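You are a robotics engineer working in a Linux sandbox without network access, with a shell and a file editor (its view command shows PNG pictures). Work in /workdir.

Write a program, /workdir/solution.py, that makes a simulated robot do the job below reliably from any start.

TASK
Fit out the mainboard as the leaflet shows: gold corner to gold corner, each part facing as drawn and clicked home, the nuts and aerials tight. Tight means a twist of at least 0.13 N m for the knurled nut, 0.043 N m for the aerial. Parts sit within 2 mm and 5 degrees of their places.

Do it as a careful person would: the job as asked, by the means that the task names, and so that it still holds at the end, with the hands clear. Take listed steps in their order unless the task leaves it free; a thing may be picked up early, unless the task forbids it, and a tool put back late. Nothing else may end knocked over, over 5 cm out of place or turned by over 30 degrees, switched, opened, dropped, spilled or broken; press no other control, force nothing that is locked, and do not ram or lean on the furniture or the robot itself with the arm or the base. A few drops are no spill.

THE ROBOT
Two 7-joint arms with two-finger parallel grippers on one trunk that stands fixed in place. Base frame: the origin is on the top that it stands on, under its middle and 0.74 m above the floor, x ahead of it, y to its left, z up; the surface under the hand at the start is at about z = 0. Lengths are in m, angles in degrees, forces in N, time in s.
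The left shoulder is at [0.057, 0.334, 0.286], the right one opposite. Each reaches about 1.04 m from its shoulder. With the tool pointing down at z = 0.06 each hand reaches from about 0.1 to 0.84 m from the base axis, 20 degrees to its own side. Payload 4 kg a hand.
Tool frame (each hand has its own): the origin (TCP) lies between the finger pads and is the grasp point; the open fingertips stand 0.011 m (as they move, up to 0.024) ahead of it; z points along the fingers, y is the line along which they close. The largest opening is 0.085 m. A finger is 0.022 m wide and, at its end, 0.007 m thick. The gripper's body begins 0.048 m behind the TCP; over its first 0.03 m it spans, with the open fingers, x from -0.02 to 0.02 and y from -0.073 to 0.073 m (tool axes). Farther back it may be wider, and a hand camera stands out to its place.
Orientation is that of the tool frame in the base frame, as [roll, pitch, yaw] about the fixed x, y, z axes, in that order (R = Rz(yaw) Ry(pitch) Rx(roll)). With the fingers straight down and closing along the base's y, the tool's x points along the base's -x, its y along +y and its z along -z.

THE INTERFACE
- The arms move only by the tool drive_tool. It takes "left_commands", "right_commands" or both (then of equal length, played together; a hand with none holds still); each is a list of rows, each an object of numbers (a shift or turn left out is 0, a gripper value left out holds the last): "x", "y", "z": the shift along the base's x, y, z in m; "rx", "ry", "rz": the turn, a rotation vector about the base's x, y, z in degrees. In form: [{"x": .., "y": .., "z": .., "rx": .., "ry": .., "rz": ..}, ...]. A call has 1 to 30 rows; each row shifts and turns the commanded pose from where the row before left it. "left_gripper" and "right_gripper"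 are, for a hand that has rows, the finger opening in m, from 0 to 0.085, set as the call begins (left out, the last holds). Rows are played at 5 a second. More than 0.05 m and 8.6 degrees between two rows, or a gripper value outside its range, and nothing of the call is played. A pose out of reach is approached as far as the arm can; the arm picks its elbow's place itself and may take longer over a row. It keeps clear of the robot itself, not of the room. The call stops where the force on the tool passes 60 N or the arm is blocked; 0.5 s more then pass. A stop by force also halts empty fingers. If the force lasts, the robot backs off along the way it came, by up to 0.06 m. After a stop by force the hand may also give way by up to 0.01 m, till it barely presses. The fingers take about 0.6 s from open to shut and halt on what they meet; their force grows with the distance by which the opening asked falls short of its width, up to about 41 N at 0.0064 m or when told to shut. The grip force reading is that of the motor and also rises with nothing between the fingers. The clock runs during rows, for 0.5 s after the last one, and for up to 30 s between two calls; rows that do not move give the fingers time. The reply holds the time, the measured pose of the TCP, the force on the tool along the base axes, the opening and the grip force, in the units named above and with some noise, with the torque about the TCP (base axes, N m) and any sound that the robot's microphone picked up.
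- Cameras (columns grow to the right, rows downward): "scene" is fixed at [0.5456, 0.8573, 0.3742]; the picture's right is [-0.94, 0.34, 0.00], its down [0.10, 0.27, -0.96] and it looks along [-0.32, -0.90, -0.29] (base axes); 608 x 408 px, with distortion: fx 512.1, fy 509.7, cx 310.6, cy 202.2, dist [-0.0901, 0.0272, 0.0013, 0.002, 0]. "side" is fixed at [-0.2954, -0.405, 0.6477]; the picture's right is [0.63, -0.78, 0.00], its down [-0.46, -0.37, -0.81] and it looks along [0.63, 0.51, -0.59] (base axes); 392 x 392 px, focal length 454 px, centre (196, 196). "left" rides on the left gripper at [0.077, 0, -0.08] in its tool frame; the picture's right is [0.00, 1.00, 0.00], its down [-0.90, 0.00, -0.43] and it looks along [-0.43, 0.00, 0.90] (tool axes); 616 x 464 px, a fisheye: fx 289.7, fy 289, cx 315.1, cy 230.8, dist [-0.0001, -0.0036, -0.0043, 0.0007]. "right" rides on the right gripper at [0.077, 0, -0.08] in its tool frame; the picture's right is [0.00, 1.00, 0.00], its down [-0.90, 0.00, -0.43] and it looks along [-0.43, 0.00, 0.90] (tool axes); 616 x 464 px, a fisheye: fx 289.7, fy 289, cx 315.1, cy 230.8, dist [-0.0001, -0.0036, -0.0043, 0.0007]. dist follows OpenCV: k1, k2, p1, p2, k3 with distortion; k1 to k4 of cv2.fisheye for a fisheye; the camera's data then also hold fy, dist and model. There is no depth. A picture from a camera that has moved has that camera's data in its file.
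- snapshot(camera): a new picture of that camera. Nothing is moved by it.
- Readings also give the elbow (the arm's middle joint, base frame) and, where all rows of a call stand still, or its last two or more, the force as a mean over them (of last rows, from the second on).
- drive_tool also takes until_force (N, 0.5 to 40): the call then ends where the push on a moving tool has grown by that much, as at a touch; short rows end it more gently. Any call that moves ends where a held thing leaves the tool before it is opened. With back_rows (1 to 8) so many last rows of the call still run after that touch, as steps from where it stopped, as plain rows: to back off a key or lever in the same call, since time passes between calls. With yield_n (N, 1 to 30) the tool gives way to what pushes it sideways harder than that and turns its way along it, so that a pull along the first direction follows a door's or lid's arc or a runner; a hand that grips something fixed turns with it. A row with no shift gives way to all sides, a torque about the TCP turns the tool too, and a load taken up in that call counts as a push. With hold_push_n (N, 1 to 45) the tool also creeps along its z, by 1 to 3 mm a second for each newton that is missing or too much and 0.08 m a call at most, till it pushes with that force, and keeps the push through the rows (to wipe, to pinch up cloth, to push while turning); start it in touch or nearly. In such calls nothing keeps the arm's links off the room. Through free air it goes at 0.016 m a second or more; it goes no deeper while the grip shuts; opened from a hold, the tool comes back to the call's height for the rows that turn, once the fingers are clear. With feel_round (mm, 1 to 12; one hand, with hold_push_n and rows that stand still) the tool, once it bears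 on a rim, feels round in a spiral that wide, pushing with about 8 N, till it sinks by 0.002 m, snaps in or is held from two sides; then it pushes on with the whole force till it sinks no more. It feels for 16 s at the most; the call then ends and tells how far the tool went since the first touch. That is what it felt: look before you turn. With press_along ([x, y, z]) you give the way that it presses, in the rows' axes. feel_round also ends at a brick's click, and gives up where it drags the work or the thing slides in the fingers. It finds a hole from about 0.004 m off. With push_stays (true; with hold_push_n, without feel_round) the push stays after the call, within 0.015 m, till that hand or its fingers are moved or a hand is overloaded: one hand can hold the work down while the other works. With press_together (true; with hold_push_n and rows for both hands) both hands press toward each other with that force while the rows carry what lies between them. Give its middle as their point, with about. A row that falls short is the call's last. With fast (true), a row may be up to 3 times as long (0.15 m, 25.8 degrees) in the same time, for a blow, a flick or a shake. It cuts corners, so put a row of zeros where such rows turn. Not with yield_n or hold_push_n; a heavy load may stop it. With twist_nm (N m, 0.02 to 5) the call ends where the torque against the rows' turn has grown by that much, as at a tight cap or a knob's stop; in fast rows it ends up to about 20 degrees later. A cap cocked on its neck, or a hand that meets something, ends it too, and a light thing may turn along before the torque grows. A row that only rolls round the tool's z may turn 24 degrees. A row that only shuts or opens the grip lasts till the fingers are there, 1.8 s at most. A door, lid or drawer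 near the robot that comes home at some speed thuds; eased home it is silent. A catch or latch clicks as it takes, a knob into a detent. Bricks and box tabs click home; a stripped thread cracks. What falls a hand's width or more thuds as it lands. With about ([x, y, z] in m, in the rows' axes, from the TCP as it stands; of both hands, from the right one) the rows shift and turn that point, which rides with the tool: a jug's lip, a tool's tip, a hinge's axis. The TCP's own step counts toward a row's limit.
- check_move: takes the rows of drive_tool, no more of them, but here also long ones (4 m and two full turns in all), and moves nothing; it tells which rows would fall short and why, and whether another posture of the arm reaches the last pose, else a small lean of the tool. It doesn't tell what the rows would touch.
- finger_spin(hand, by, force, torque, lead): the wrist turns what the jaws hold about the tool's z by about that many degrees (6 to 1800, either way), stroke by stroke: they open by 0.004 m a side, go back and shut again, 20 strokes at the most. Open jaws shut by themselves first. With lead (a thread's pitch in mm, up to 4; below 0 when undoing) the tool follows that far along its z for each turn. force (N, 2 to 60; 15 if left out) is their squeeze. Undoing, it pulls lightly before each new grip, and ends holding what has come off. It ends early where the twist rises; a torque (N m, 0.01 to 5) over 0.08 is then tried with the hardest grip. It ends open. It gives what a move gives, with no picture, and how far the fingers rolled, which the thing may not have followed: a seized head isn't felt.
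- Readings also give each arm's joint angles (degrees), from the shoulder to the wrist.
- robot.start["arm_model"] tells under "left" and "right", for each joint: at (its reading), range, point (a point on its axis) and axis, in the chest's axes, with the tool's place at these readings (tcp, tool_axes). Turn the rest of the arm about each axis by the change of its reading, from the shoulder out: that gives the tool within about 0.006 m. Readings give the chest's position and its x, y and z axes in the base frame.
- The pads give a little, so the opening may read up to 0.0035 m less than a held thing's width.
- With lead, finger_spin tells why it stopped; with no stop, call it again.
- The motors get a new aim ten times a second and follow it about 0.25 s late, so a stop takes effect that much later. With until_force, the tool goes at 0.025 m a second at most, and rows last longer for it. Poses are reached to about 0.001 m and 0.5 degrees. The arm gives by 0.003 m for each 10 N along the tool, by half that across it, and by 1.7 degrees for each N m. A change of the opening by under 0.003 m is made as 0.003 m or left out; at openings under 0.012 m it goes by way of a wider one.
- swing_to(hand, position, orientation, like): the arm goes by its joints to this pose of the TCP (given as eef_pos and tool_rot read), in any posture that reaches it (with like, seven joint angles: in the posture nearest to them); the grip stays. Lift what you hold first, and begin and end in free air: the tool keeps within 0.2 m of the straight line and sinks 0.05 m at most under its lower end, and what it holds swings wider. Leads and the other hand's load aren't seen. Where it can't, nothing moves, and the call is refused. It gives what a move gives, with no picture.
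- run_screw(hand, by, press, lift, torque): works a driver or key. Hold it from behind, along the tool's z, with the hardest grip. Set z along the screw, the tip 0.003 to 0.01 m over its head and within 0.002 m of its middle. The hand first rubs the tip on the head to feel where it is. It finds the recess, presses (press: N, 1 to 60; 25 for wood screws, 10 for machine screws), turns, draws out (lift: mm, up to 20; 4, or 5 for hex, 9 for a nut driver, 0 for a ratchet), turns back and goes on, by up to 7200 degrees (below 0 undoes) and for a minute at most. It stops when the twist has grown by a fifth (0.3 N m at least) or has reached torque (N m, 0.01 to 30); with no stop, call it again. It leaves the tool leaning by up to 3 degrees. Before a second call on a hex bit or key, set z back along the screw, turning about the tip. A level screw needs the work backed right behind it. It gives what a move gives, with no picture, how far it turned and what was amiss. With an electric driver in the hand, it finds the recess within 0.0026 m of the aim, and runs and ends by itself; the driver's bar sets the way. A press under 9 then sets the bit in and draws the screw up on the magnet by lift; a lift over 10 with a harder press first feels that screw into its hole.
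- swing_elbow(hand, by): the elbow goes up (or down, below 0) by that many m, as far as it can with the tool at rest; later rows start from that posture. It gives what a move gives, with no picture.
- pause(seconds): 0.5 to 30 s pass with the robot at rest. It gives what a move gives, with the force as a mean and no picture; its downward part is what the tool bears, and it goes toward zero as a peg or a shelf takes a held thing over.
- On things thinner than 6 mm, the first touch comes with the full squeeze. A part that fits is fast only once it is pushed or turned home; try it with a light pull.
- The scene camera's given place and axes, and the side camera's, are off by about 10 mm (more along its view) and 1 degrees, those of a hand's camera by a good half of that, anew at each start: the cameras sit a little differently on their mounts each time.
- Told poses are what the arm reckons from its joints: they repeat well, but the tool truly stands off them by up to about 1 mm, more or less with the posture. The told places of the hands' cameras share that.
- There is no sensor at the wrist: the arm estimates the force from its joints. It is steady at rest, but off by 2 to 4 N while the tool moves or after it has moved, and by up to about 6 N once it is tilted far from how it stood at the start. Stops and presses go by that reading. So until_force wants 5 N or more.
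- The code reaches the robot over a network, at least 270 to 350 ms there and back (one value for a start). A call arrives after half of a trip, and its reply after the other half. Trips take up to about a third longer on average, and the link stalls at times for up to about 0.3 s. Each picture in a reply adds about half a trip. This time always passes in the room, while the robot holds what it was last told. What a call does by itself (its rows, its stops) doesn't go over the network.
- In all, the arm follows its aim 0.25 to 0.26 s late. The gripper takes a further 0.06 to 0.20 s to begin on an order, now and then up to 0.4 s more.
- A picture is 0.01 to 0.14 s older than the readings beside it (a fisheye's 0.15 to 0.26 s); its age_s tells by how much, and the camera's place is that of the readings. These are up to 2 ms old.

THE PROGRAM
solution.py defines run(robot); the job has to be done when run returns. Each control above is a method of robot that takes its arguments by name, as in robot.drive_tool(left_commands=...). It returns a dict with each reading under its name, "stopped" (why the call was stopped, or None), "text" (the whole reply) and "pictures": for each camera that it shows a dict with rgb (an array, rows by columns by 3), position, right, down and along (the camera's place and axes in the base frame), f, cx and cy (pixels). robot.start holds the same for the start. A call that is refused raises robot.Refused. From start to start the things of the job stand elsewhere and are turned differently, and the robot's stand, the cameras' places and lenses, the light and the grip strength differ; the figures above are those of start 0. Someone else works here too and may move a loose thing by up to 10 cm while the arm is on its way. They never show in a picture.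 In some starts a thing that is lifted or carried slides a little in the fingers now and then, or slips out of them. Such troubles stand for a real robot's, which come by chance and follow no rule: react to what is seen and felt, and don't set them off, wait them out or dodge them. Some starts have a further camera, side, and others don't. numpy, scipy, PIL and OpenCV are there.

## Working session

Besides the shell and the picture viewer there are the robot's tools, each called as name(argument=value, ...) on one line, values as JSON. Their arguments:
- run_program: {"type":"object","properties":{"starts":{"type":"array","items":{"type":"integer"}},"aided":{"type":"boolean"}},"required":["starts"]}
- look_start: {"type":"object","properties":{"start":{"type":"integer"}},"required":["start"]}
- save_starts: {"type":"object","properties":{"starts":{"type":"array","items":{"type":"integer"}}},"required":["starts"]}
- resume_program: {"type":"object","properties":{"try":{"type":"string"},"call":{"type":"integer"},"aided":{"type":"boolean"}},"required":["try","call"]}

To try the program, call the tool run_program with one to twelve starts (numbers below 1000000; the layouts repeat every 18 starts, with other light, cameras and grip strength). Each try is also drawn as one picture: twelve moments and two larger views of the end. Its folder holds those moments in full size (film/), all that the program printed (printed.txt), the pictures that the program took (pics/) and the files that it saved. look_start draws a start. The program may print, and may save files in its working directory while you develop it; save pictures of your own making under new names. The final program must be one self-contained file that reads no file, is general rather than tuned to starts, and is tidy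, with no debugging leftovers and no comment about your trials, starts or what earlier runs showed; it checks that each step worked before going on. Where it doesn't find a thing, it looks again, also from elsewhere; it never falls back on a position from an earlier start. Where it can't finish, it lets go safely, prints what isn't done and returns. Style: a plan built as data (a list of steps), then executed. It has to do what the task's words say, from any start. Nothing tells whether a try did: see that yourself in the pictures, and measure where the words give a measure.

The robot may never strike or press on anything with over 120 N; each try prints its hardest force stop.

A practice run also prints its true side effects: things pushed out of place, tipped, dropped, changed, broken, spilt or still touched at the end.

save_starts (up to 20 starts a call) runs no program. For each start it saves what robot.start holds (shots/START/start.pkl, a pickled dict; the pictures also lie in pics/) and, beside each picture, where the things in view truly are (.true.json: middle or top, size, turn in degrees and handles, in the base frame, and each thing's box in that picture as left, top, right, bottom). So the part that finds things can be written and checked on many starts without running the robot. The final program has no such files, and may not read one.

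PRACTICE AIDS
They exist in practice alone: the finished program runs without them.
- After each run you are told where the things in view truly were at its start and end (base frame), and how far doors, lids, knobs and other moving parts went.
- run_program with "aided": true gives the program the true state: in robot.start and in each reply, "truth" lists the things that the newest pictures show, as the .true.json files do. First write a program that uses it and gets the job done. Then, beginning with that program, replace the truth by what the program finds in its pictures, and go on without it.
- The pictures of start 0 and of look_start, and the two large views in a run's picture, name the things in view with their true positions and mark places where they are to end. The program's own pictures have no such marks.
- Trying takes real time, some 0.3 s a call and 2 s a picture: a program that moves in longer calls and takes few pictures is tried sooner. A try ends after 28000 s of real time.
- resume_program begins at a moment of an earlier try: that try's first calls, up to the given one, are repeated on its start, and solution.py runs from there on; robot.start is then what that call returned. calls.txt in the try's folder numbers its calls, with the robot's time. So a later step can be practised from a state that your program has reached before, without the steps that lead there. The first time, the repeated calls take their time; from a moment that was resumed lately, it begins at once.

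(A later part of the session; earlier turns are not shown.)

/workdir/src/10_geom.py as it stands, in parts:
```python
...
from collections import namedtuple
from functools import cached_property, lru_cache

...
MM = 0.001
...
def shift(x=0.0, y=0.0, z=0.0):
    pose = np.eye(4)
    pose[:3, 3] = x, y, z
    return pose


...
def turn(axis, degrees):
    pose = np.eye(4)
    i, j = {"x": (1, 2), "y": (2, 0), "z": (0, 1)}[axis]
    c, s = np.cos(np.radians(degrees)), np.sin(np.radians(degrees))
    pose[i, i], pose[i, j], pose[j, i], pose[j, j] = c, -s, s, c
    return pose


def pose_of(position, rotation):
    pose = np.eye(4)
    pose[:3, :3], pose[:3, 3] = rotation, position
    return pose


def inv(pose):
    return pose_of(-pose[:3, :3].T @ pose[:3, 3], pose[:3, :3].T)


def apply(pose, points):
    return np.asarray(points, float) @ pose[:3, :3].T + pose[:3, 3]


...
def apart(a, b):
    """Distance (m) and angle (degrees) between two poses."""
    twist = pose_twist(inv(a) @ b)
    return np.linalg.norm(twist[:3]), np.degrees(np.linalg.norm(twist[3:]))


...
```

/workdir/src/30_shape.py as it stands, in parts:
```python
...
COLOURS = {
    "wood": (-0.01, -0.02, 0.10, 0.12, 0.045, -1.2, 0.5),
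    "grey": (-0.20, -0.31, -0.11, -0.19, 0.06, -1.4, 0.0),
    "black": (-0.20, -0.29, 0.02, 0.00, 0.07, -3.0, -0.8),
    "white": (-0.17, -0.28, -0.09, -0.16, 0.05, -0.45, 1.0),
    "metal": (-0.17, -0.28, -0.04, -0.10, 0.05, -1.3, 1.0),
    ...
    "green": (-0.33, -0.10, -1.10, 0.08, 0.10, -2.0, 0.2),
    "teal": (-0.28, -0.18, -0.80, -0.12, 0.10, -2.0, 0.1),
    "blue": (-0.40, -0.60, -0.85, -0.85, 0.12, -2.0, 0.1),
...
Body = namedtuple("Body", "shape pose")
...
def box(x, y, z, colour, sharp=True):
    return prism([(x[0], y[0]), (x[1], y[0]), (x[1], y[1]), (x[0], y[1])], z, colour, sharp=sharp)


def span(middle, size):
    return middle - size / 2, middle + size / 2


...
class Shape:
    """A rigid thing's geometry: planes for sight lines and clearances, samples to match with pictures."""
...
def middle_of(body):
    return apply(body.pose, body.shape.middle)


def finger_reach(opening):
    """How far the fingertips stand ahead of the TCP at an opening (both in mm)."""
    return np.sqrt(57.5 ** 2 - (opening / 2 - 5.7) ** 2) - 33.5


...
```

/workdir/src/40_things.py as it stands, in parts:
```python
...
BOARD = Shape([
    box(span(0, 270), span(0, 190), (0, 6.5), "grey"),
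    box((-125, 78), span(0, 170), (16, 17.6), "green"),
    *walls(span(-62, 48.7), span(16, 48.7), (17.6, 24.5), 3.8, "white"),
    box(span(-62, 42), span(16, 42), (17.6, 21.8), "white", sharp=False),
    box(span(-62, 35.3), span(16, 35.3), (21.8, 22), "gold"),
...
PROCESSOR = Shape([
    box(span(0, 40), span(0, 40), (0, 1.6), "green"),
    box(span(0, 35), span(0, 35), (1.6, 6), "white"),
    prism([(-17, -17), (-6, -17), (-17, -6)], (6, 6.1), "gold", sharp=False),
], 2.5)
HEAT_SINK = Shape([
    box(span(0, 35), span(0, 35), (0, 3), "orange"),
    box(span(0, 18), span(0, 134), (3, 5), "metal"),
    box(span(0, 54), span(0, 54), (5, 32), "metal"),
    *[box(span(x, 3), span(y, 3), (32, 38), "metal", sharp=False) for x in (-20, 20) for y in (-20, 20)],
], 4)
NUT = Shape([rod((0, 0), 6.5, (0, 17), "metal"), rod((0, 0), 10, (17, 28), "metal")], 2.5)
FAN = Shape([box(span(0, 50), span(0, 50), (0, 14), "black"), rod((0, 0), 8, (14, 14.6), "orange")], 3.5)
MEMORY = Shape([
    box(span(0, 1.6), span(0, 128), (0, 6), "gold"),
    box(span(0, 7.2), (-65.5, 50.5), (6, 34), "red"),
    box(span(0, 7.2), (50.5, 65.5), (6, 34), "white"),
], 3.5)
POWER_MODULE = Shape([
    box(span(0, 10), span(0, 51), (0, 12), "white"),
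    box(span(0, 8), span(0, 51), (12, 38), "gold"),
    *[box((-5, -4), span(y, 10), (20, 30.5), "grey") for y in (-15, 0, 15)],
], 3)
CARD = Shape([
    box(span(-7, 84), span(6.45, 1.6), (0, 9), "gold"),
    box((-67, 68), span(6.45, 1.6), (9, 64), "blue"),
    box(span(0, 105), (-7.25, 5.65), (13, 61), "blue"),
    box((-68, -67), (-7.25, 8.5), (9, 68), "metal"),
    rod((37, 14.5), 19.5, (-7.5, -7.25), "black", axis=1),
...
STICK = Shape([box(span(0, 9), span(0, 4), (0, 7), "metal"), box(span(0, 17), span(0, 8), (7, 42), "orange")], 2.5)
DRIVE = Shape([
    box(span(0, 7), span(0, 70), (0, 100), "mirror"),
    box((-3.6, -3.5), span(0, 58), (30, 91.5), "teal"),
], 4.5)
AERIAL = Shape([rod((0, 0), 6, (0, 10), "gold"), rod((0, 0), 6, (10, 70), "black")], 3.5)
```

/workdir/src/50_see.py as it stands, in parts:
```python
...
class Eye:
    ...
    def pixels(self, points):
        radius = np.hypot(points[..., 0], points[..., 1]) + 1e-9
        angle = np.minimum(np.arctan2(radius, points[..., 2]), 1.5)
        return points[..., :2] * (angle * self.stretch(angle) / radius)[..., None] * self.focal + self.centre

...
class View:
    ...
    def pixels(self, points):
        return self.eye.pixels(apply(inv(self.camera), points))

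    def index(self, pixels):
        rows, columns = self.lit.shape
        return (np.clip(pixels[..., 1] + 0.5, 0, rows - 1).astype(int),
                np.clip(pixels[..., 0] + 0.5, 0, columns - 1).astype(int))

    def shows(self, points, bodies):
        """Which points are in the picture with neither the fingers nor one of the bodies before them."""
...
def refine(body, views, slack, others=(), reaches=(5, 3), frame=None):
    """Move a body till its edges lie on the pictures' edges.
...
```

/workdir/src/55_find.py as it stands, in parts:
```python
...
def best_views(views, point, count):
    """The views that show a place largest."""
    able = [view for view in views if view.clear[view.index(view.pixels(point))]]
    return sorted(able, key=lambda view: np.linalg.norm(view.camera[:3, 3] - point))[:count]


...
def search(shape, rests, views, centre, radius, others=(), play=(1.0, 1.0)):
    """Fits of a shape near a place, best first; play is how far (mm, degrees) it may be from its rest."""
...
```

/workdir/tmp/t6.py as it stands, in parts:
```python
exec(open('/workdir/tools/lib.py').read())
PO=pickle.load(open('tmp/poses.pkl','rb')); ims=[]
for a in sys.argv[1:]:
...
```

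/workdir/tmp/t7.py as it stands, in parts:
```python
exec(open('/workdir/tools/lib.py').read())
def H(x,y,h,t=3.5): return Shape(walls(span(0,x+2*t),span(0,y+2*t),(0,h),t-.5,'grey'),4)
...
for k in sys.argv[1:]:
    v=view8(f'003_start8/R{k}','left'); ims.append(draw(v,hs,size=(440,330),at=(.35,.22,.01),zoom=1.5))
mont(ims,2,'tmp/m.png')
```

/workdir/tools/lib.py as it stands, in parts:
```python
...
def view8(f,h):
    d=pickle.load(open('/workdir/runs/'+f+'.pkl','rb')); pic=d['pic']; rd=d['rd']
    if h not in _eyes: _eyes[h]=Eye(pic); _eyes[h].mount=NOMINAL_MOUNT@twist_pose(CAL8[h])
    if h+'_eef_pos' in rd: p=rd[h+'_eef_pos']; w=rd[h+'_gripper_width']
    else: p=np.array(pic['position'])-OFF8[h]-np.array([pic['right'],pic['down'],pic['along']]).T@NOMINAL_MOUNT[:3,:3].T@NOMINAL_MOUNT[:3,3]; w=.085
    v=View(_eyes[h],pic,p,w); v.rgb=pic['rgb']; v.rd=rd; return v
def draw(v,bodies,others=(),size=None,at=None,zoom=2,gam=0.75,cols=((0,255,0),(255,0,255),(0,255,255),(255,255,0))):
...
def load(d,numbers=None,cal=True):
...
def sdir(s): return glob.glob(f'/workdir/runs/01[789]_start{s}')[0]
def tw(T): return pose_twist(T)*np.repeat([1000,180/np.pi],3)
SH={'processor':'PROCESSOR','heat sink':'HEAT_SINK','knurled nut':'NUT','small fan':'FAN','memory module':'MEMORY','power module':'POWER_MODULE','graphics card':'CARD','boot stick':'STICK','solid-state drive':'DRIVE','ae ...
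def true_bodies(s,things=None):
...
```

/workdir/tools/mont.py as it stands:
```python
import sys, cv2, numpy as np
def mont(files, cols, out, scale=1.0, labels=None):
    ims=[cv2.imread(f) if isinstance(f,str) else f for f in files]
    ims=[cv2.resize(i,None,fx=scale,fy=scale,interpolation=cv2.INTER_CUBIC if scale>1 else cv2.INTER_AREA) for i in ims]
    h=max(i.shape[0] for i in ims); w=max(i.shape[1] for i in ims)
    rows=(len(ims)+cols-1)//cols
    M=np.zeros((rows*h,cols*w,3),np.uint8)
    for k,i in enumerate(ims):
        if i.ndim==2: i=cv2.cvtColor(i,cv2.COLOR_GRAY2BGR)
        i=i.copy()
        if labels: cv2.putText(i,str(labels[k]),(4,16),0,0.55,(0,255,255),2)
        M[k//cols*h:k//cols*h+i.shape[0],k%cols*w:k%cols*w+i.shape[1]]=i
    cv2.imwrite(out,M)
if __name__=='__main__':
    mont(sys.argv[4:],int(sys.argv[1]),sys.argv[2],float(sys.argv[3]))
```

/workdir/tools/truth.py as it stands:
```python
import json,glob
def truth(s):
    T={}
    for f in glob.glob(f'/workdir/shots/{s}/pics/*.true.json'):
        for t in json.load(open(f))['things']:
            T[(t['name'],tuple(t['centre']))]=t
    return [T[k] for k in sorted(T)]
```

View /workdir/tmp/m.png

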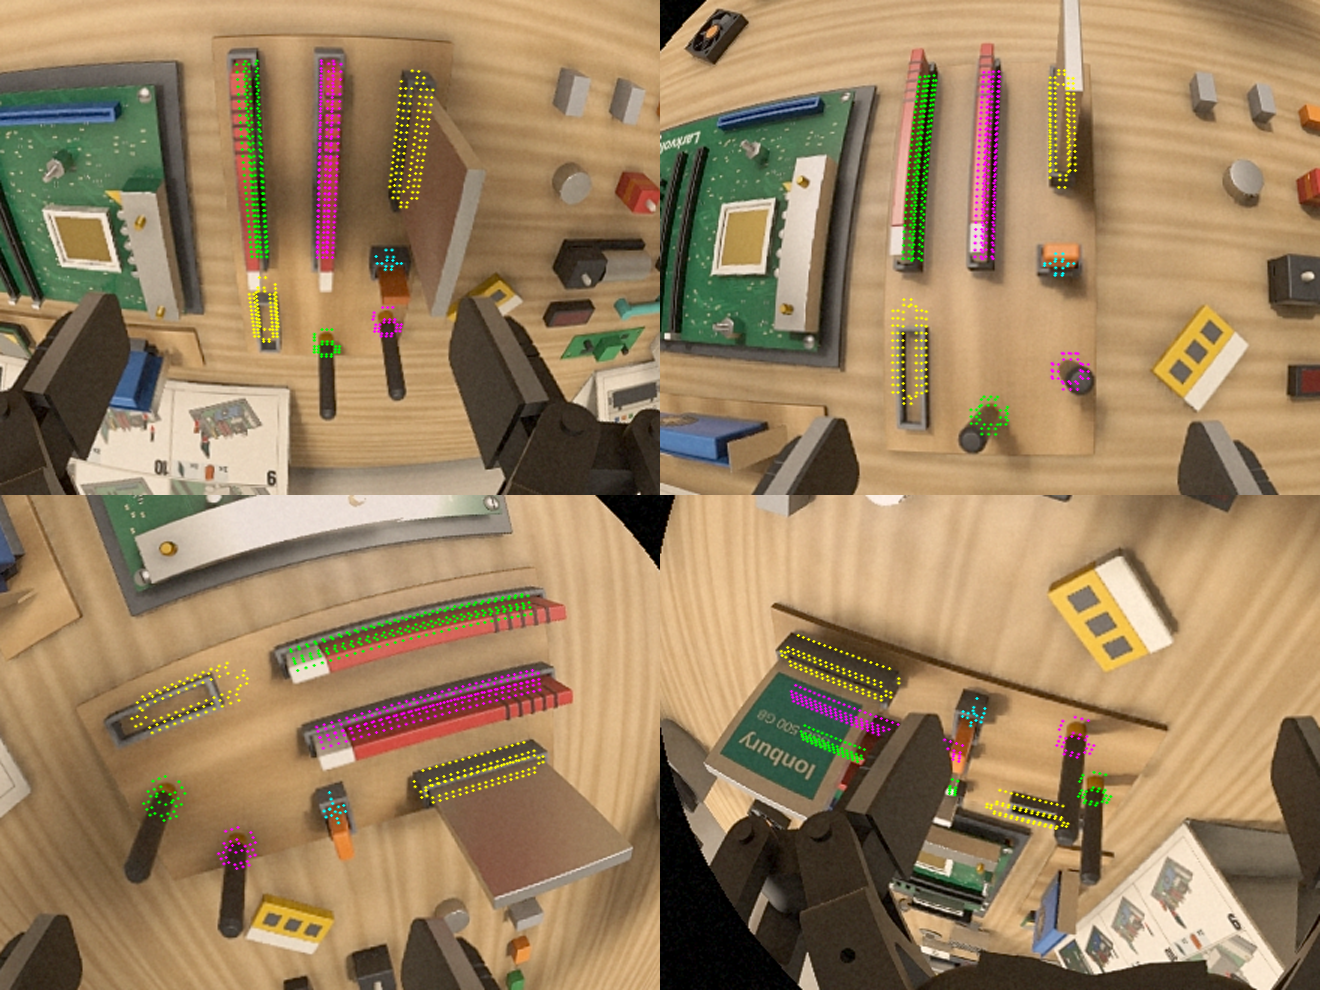

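```bash
cd /workdir; cat > tmp/t8.py <<'E'
exec(open('/workdir/tools/lib.py').read())
R=shift(.293,.174,.006)@turn('z',-90)
V=[view8(f'003_start8/R{k}','left') for k in range(12)]
parts={'mem':Body(MEMORY,R),'mem2':Body(MEMORY,shift(0,.042)@R),'ssd':Body(DRIVE,shift(-.02,.086)@R),'usb':Body(STICK,shift(.066,.084)@R),'a1':Body(AERIAL,shift(.15,.046)@R),'a2':Body(AERIAL,shift(.125,.09)@R)}
for n,b in parts.items():
    f=refine(b,V,(2,2,1,3,3,2),[o for o in parts.values() if o is not b],(4,2)); print(n,tw(inv(b.pose)@f.pose),np.array(f[1:4]),f.spread)
for n,P,p in (('mem',R,[15,138,12]),('ssd',parts['ssd'].pose,[15,78,18]),('usb',parts['usb'].pose,[24,16,14]),('pow',shift(.135,0)@R,[17,58,12])):
    def sc(p):
        f=refine(Body(Shape([box(span(0,p[0]),span(0,p[1]),(0,p[2]),'grey')],3),P),V,(1,3,.2,.1,.1,.5),parts.values(),(2,)); return f.outline,f
    for it in range(2):
        for i in (2,0,1):
            c=[(sc(np.add(p,np.eye(3)[i]*d))[0],d) for d in ((-4,-2,0,2,4) if it==0 else (-1,0,1))]; p=np.add(p,np.eye(3)[i]*max(c)[1])
    print(n,p,sc(p)[0],tw(inv(P)@sc(p)[1].pose))
v=V[10]; b=parts['ssd']; P=apply(b.pose,DRIVE.skin.points[DRIVE.skin.colours==list(COLOURS).index('teal')]); P=P[v.shows(P,[b])]; print(np.percentile(v.tints[v.index(v.pixels(P))],[10,50,90],axis=0))
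PO=pickle.load(open('tmp/poses.pkl','rb')); ims=[]
for s,n,ks,sz in ((24,'card',(0,1,2,3),190),(25,'processor',(1,2,3,4),110)):
    V=load(sdir(s)); name,P=[x for x in PO[s] if n in x[0]][0]; b=Body(globals()[SH[name]],P)
    for k in ks: ims.append(draw(best_views(V,middle_of(b),9)[k],[b],size=sz,zoom=320/sz))
mont(ims,4,'tmp/m.png')
E
python3 tmp/t8.py
```

```text
mem [ 2.87 -0.38 -0.89  0.   -5.15  0.  ] [0.41 0.45 0.38] [0.13 0.07 0.12 0.25 0.18 0.09]
mem2 [ 0.7  -0.4  -1.22 -0.04 -1.21  0.08] [0.47 0.5  0.44] [0.13 0.07 0.13 0.26 0.2  0.08]
ssd [ 0.08 -0.09 -1.09 -0.07  0.04  0.22] [0.48 0.45 0.52] [0.09 0.06 0.11 0.09 0.16 0.13]
usb [ 0.82 -1.49 -1.45 -2.12 -0.55 -1.15] [0.51 0.42 0.63] [0.1  0.15 0.24 0.52 0.33 0.72]
a1 [ 0.28  0.44 -0.42  0.53 -0.25  0.45] [0.42 0.42 0.42] [0.11 0.09 0.19 0.2  0.21 1.93]
a2 [ 0.19  0.36 -0.48  0.42 -0.11  0.15] [0.41 0.41 0.41] [0.1  0.09 0.19 0.19 0.19 1.93]
mem [ 14. 138.  12.] 0.3619708041976814 [ 1.21 -0.05 -0.38 -0.02 -0.02  0.03]
ssd [14. 77. 17.] 0.5057208918438212 [ 0.16  0.1  -0.24 -0.    0.01  0.07]
usb [24. 15. 15.] 0.44004837640034294 [ 0.03 -0.88  0.   -0.01  0.   -0.09]
pow [17. 53.  7.] 0.28702572392011994 [-1.4  -0.92 -0.13 -0.    0.01 -0.06]
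[[-1.14 -0.95 -0.13]
 [-1.07 -0.82 -0.1 ]
 [-0.52 -0.22 -0.04]]
```

View /workdir/tmp/m.png

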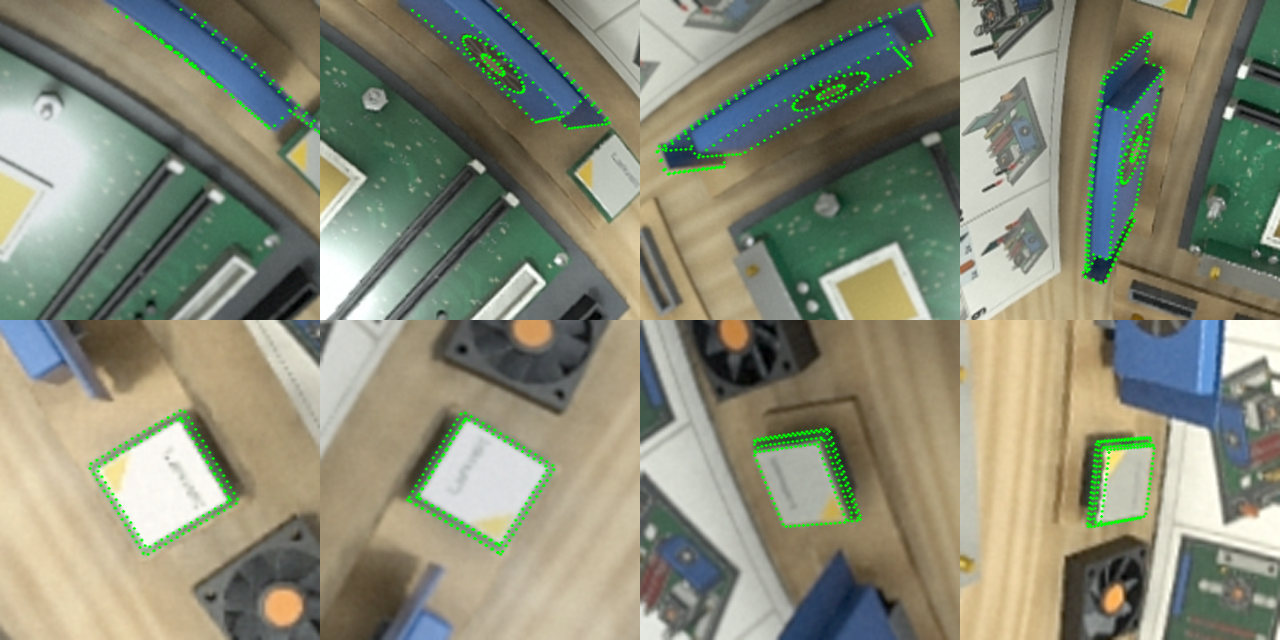

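```bash
cd /workdir; sed -i 's/"teal": (-0.28, -0.18, -0.80, -0.12, 0.10, -2.0, 0.1)/"teal": (-0.30, -0.15, -1.00, -0.10, 0.10, -2.0, 0.1)/' src/30_shape.py
cat > src/45_kinds.py <<'E'


# ---------------------------------------------------------------- how each kind of part is handled

Grip = namedtuple("Grip", "pose width cost")
Site = namedtuple("Site", "axis width point")
Stand = namedtuple("Stand", "height holder")


def grip_at(tip, closing, approach, width, cost=0.0):
    """A grip in a part's frame whose fingertips, shut to the width, stand at tip (all in mm)."""
    position = (np.array(tip, float) - np.multiply(approach, finger_reach(width))) * MM
    return Grip(pose_of(position, np.c_[np.cross(closing, approach), closing, approach]), width * MM, cost)


def from_above(axis, width, height, offsets=(0,), leans=(0,), cost=0.0):
    """Grips from a part's top, with which it can be fitted, closing along its x (0) or y (1) axis."""
    closing, sideways, up = np.eye(3)[[axis, 1 - axis, 2]]
    return [grip_at(offset * sideways + height * up, sign * closing,
                    -np.cos(np.radians(lean)) * up - np.sin(np.radians(lean)) * sideways, width,
                    cost + abs(offset) / 12 + abs(lean) / 20)
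            for sign in (1, -1) for offset in offsets for lean in leans]


def sites(axis, width, *points):
    """Places between two faces by which a part can be picked up however it lies."""
    return [Site(axis, width, np.array(point, float)) for point in points]


def stand(height, x=None, y=None, z=None, colour="grey"):
    """How high a part stands in its rack, and the holder round its foot."""
    return Stand(height * MM, Shape([box(x, y, z, colour)], 4) if x else None)


def resting(shape, rotation, floor=0.0):
    return shift(z=floor - apply(rotation, shape.corners)[:, 2].min()) @ rotation


UPRIGHT, ON_ITS_SIDE = np.eye(4), turn("y", 90)
TUMBLED = (UPRIGHT, ON_ITS_SIDE, turn("y", -90), turn("x", 90), turn("x", -90), turn("x", 180))
ANY_TURN = tuple(range(0, 360, 30))


@dataclass(eq=False)
class Kind:
    """A kind of part; heights are in mm above its seat."""
    name: str
    shape: Shape
    grips: list
    sites: list
    rim: float
    turns: tuple = (0,)
    lying: np.ndarray = None
    stand: Stand = None

    def rests(self, tumbled):
        rotations = TUMBLED if tumbled else [] if self.lying is None else [self.lying]
        racked = [shift(z=self.stand.height)] if self.stand else []
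        return racked + [resting(self.shape, rotation) for rotation in rotations]


KINDS = {kind.name: kind for kind in (
    Kind("processor", PROCESSOR, from_above(1, 35, 1.6), sites(0, 40, (0, 0, 1)), rim=2.5,
         stand=stand(18, span(0, 36), span(0, 36), (-12, 0), "black")),
    Kind("heat sink", HEAT_SINK, from_above(0, 54, 13) + from_above(1, 54, 13),
         sites(0, 54, (0, 0, 16)) + sites(1, 54, (0, 0, 19)), rim=11, turns=(0, 180), lying=UPRIGHT),
    Kind("knurled nut", NUT, from_above(1, 20, 17.5), sites(1, 13, (0, 0, 3.5)), rim=9, turns=ANY_TURN,
         lying=ON_ITS_SIDE),
    Kind("fan", FAN, from_above(0, 50, 3), sites(1, 50, (0, 0, 7)) + sites(0, 50, (0, 0, 7)), rim=6,
         turns=(0, 90, 180, 270), lying=UPRIGHT),
    Kind("memory module", MEMORY, from_above(0, 7.2, 16, (0, -8, 8, -16, 16), (0, -15, 15, -28, 28, -38, 38)),
         sites(0, 7.2, (0, -35, 22), (0, 35, 22)) + sites(2, 34, (0, -33, 17), (0, 33, 17)), rim=5,
         stand=stand(6, span(0, 14), span(0, 138), (0, 12))),
    Kind("power module", POWER_MODULE, from_above(0, 9, 19), sites(1, 51, (0, 0, 8), (0, 0, 14)), rim=10,
         lying=ON_ITS_SIDE, stand=stand(6, span(0, 17), span(0, 58), (0, 8))),
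    Kind("graphics card", CARD, from_above(1, 14.5, 42) + from_above(1, 14.5, 47, cost=0.3),
         sites(1, 14.5, (-32, 0, 37), (32, 0, 37)) + sites(2, 64, (-30, 3, 32), (24, 3, 32)), rim=7,
         stand=stand(6, (-55, 45), (0, 13), (0, 9), "wood")),
    Kind("boot stick", STICK, from_above(0, 17, 25) + from_above(1, 8, 25, cost=0.3),
         sites(0, 17, (0, 0, 11)) + sites(1, 8, (0, 0, 11)), rim=6, turns=(0, 180),
         stand=stand(6, span(0, 24), span(0, 15), (0, 15))),
    Kind("drive", DRIVE, from_above(0, 7, 72), sites(1, 70, (0, 0, 42)) + sites(0, 7, (0, -20, 42), (0, 20, 42)),
         rim=16, stand=stand(6, span(0, 14), span(0, 77), (0, 17))),
    Kind("aerial", AERIAL, from_above(1, 12, 46), sites(1, 12, (0, 0, 26)), rim=8, turns=ANY_TURN, stand=stand(6)),
)}
E
sed -i 's/^from functools import/from dataclasses import dataclass\nfrom functools import/' src/10_geom.py
cat >> tools/lib.py <<'E'
KN={'processor':'processor','heat sink':'heat sink','knurled nut':'knurled nut','small fan':'fan','memory module':'memory module','power module':'power module','graphics card':'graphics card','boot stick':'boot stick','solid-state drive':'drive','aerial':'aerial'}
E
cat > tmp/t9.py <<'E'
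exec(open('/workdir/tools/lib.py').read())
PO=pickle.load(open('tmp/poses.pkl','rb')); res={}
for s in map(int,sys.argv[2:]):
    d=sdir(s); V=load(d); known=[Body(BOARD,pickle.load(open(d+'/cal.pkl','rb'))['left'][1])]
    for name,K in KINDS.items():
        T=[P for n,P in PO[s] if KN[n]==name]; t0=time.time()
        fits=search(K.shape,K.rests(False),V,(0.3,0.05),0.55,known,play=(3,3))
        rows=[]
        for f in fits:
            m=apply(f.pose,K.shape.middle); e=min((np.linalg.norm(m-apply(P,K.shape.middle)),i) for i,P in enumerate(T)); P=T[e[1]]
            ang=min(apart(f.pose,P@turn('z',a))[1] for a in (K.turns if len(K.turns)<6 else range(0,360,2)))
            rows.append((f.score,f.outline,f.colour,e[0]*1000,ang,e[1],*m))
        res[s,name]=(np.array(rows),len(T),time.time()-t0)
pickle.dump(res,open(sys.argv[1],'wb'))
E
cat > tmp/t10.py <<'E'
import pickle,numpy as np
np.set_printoptions(precision=2,suppress=True,linewidth=200)
R={**pickle.load(open('tmp/ra.pkl','rb')),**pickle.load(open('tmp/rb.pkl','rb'))}
for name in dict.fromkeys(k[1] for k in R):
    tr=[];fa=[];fl=[];err=[];tm=[];bad=[]
    for (s,n),(r,cnt,t) in sorted(R.items()):
        if n!=name: continue
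        good=(r[:,3]<5)&(r[:,4]<15); ts=[r[good&(r[:,5]==i)][:,0].max(initial=0) for i in range(cnt)]
        f=r[r[:,3]>20][:,0].max(initial=0); l=r[~good&(r[:,3]<=20)][:,0].max(initial=0); tr+=ts; fa.append(f); fl.append(l); tm.append(t)
        if good.any(): err.append(r[good][0,3:5])
        if min(ts)<max(f,l)+0.08: bad.append((s,np.round(ts,2).tolist(),round(float(f),2),round(float(l),2),r[~good][0,6:9].round(2).tolist() if (~good).any() else ''))
    print(f'{name:14s} true',np.percentile(tr,[0,10,50]),'false',np.percentile(fa,[50,100]),'near-wrong',np.percentile(fl,[50,100]),'err',np.max(err,0),'t',round(np.mean(tm),1))
    for b in bad[:8]: print('     ',b)
E
cat > tmp/both.sh <<'E'
export OMP_NUM_THREADS=1 OPENBLAS_NUM_THREADS=1; cd /workdir
python3 tmp/t9.py tmp/ra.pkl $(seq 18 26) & python3 tmp/t9.py tmp/rb.pkl $(seq 27 35); wait; python3 tmp/t10.py
E
time bash tmp/both.sh
```

```text
processor      true [0.52 0.53 0.55] false [0.4  0.54] near-wrong [0.52 0.57] err [1.24 3.32] t 4.9
      (18, [0.52], 0.39, 0.5, [0.47, 0.02, 0.02])
      (19, [0.53], 0.33, 0.5, [0.47, -0.13, 0.02])
      (20, [0.54], 0.37, 0.51, [0.47, -0.03, 0.02])
      (21, [0.6], 0.47, 0.56, [0.47, -0.13, 0.02])
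      (22, [0.55], 0.41, 0.52, [0.47, -0.08, 0.02])
      (23, [0.54], 0.36, 0.51, [0.42, -0.08, 0.02])
      (24, [0.55], 0.37, 0.52, [0.47, 0.07, 0.02])
      (25, [0.53], 0.51, 0.51, [0.11, 0.06, 0.01])
heat sink      true [0.   0.45 0.71] false [0.47 0.54] near-wrong [0.32 0.51] err [1.11 1.18] t 6.2
      (21, [0.0], 0.53, 0.0, [0.34, -0.49, 0.01])
      (33, [0.0], 0.46, 0.45, [0.34, -0.4, 0.01])
knurled nut    true [0. 0. 0.] false [0.58 0.72] near-wrong [0.4 0.5] err [2.2  7.93] t 10.7
      (18, [0.0, 0.0], 0.53, 0.5, [0.39, 0.17, 0.01])
      (19, [0.0, 0.54], 0.54, 0.45, [0.54, -0.26, 0.01])
      (20, [0.0, 0.0], 0.59, 0.0, [0.27, -0.01, 0.01])
      (21, [0.0, 0.6], 0.52, 0.39, [0.41, 0.13, 0.01])
      (22, [0.0, 0.62], 0.49, 0.47, [0.41, 0.18, 0.01])
      (23, [0.63, 0.0], 0.53, 0.42, [0.36, 0.18, 0.01])
      (24, [0.0, 0.0], 0.62, 0.0, [0.32, 0.24, 0.01])
      (25, [0.0, 0.6], 0.57, 0.0, [0.41, 0.23, 0.01])
fan            true [0.48 0.57 0.7 ] false [0.45 0.55] near-wrong [0.   0.49] err [1.97 3.15] t 2.9
      (26, [0.57], 0.51, 0.0, [0.25, -0.46, 0.01])
      (30, [0.48], 0.48, 0.0, [0.34, -0.22, 0.0])
      (31, [0.58], 0.51, 0.0, [0.4, -0.07, -0.0])
memory module  true [0.   0.58 0.68] false [0.24 0.52] near-wrong [0.57 0.65] err [3.   9.79] t 12.3
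      (18, [0.72, 0.59], 0.24, 0.58, [0.28, 0.28, 0.02])
      (19, [0.7, 0.6], 0.22, 0.58, [0.28, 0.13, 0.02])
      (21, [0.68, 0.55], 0.24, 0.56, [0.28, 0.13, 0.02])
      (27, [0.75, 0.62], 0.24, 0.61, [0.28, 0.23, 0.02])
      (28, [0.67, 0.56], 0.18, 0.55, [0.28, 0.13, 0.02])
      (30, [0.68, 0.0], 0.26, 0.52, [0.24, 0.11, 0.03])
      (32, [0.6, 0.55], 0.18, 0.48, [0.28, 0.13, 0.02])
      (33, [0.79, 0.67], 0.45, 0.63, [0.28, 0.23, 0.02])
power module   true [0.   0.   0.54] false [0.37 0.62] near-wrong [0.39 0.59] err [1.52 8.31] t 9.0
      (20, [0.55], 0.6, 0.37, [0.33, 0.11, 0.01])
      (22, [0.0], 0.62, 0.58, [0.3, 0.05, 0.01])
      (23, [0.0], 0.33, 0.55, [0.49, 0.3, 0.01])
      (26, [0.0], 0.39, 0.57, [0.41, 0.34, 0.01])
      (29, [0.0], 0.35, 0.0, [0.34, -0.14, 0.01])
      (30, [0.0], 0.34, 0.0, [0.48, -0.2, 0.01])
      (32, [0.0], 0.36, 0.46, [0.54, 0.25, 0.01])
      (34, [0.0], 0.38, 0.59, [0.57, 0.37, 0.01])
graphics card  true [0.   0.   0.49] false [0.28 0.33] near-wrong [0.33 0.42] err [3.66 5.7 ] t 4.1
      (18, [0.0], 0.27, 0.34, [0.46, 0.13, 0.04])
      (19, [0.0], 0.23, 0.35, [0.46, -0.04, 0.04])
      (22, [0.0], 0.33, 0.33, [0.74, 0.3, 0.04])
      (23, [0.46], 0.26, 0.42, [0.42, 0.02, 0.04])
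      (27, [0.0], 0.31, 0.34, [0.47, 0.08, 0.04])
boot stick     true [0.   0.44 0.5 ] false [0.35 0.41] near-wrong [0.4  0.51] err [ 4.81 13.46] t 6.6
      (18, [0.5], 0.33, 0.51, [0.36, 0.36, 0.03])
      (19, [0.43], 0.36, 0.4, [0.36, 0.21, 0.02])
      (20, [0.44], 0.32, 0.44, [0.36, 0.31, 0.02])
      (22, [0.47], 0.36, 0.42, [0.36, 0.26, 0.02])
      (23, [0.47], 0.38, 0.4, [0.31, 0.26, 0.02])
      (28, [0.51], 0.34, 0.44, [0.36, 0.21, 0.03])
      (32, [0.0], 0.36, 0.42, [0.36, 0.21, 0.02])
drive          true [0.51 0.51 0.55] false [0.46 0.54] near-wrong [0.   0.43] err [4.   5.02] t 2.0
      (18, [0.52], 0.53, 0.0, [0.52, 0.03, 0.06])
      (21, [0.51], 0.5, 0.0, [0.31, 0.55, 0.05])
      (26, [0.52], 0.48, 0.0, [0.31, 0.61, 0.05])
      (30, [0.55], 0.54, 0.0, [-0.14, -0.22, 0.06])
      (32, [0.53], 0.5, 0.0, [0.31, 0.56, 0.05])
      (34, [0.51], 0.45, 0.0, [0.49, -0.35, 0.06])
aerial         true [0.44 0.5  0.53] false [0.36 0.46] near-wrong [0. 0.] err [2.92 1.21] t 3.2
      (19, [0.44, 0.5], 0.36, 0.0, [0.79, 0.25, 0.04])
      (23, [0.53, 0.54], 0.46, 0.0, [0.56, -0.44, 0.04])
      (27, [0.5, 0.52], 0.45, 0.0, [0.56, -0.43, 0.04])
real	9m26.616s
user	18m30.521s
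sys	0m2.809s
```

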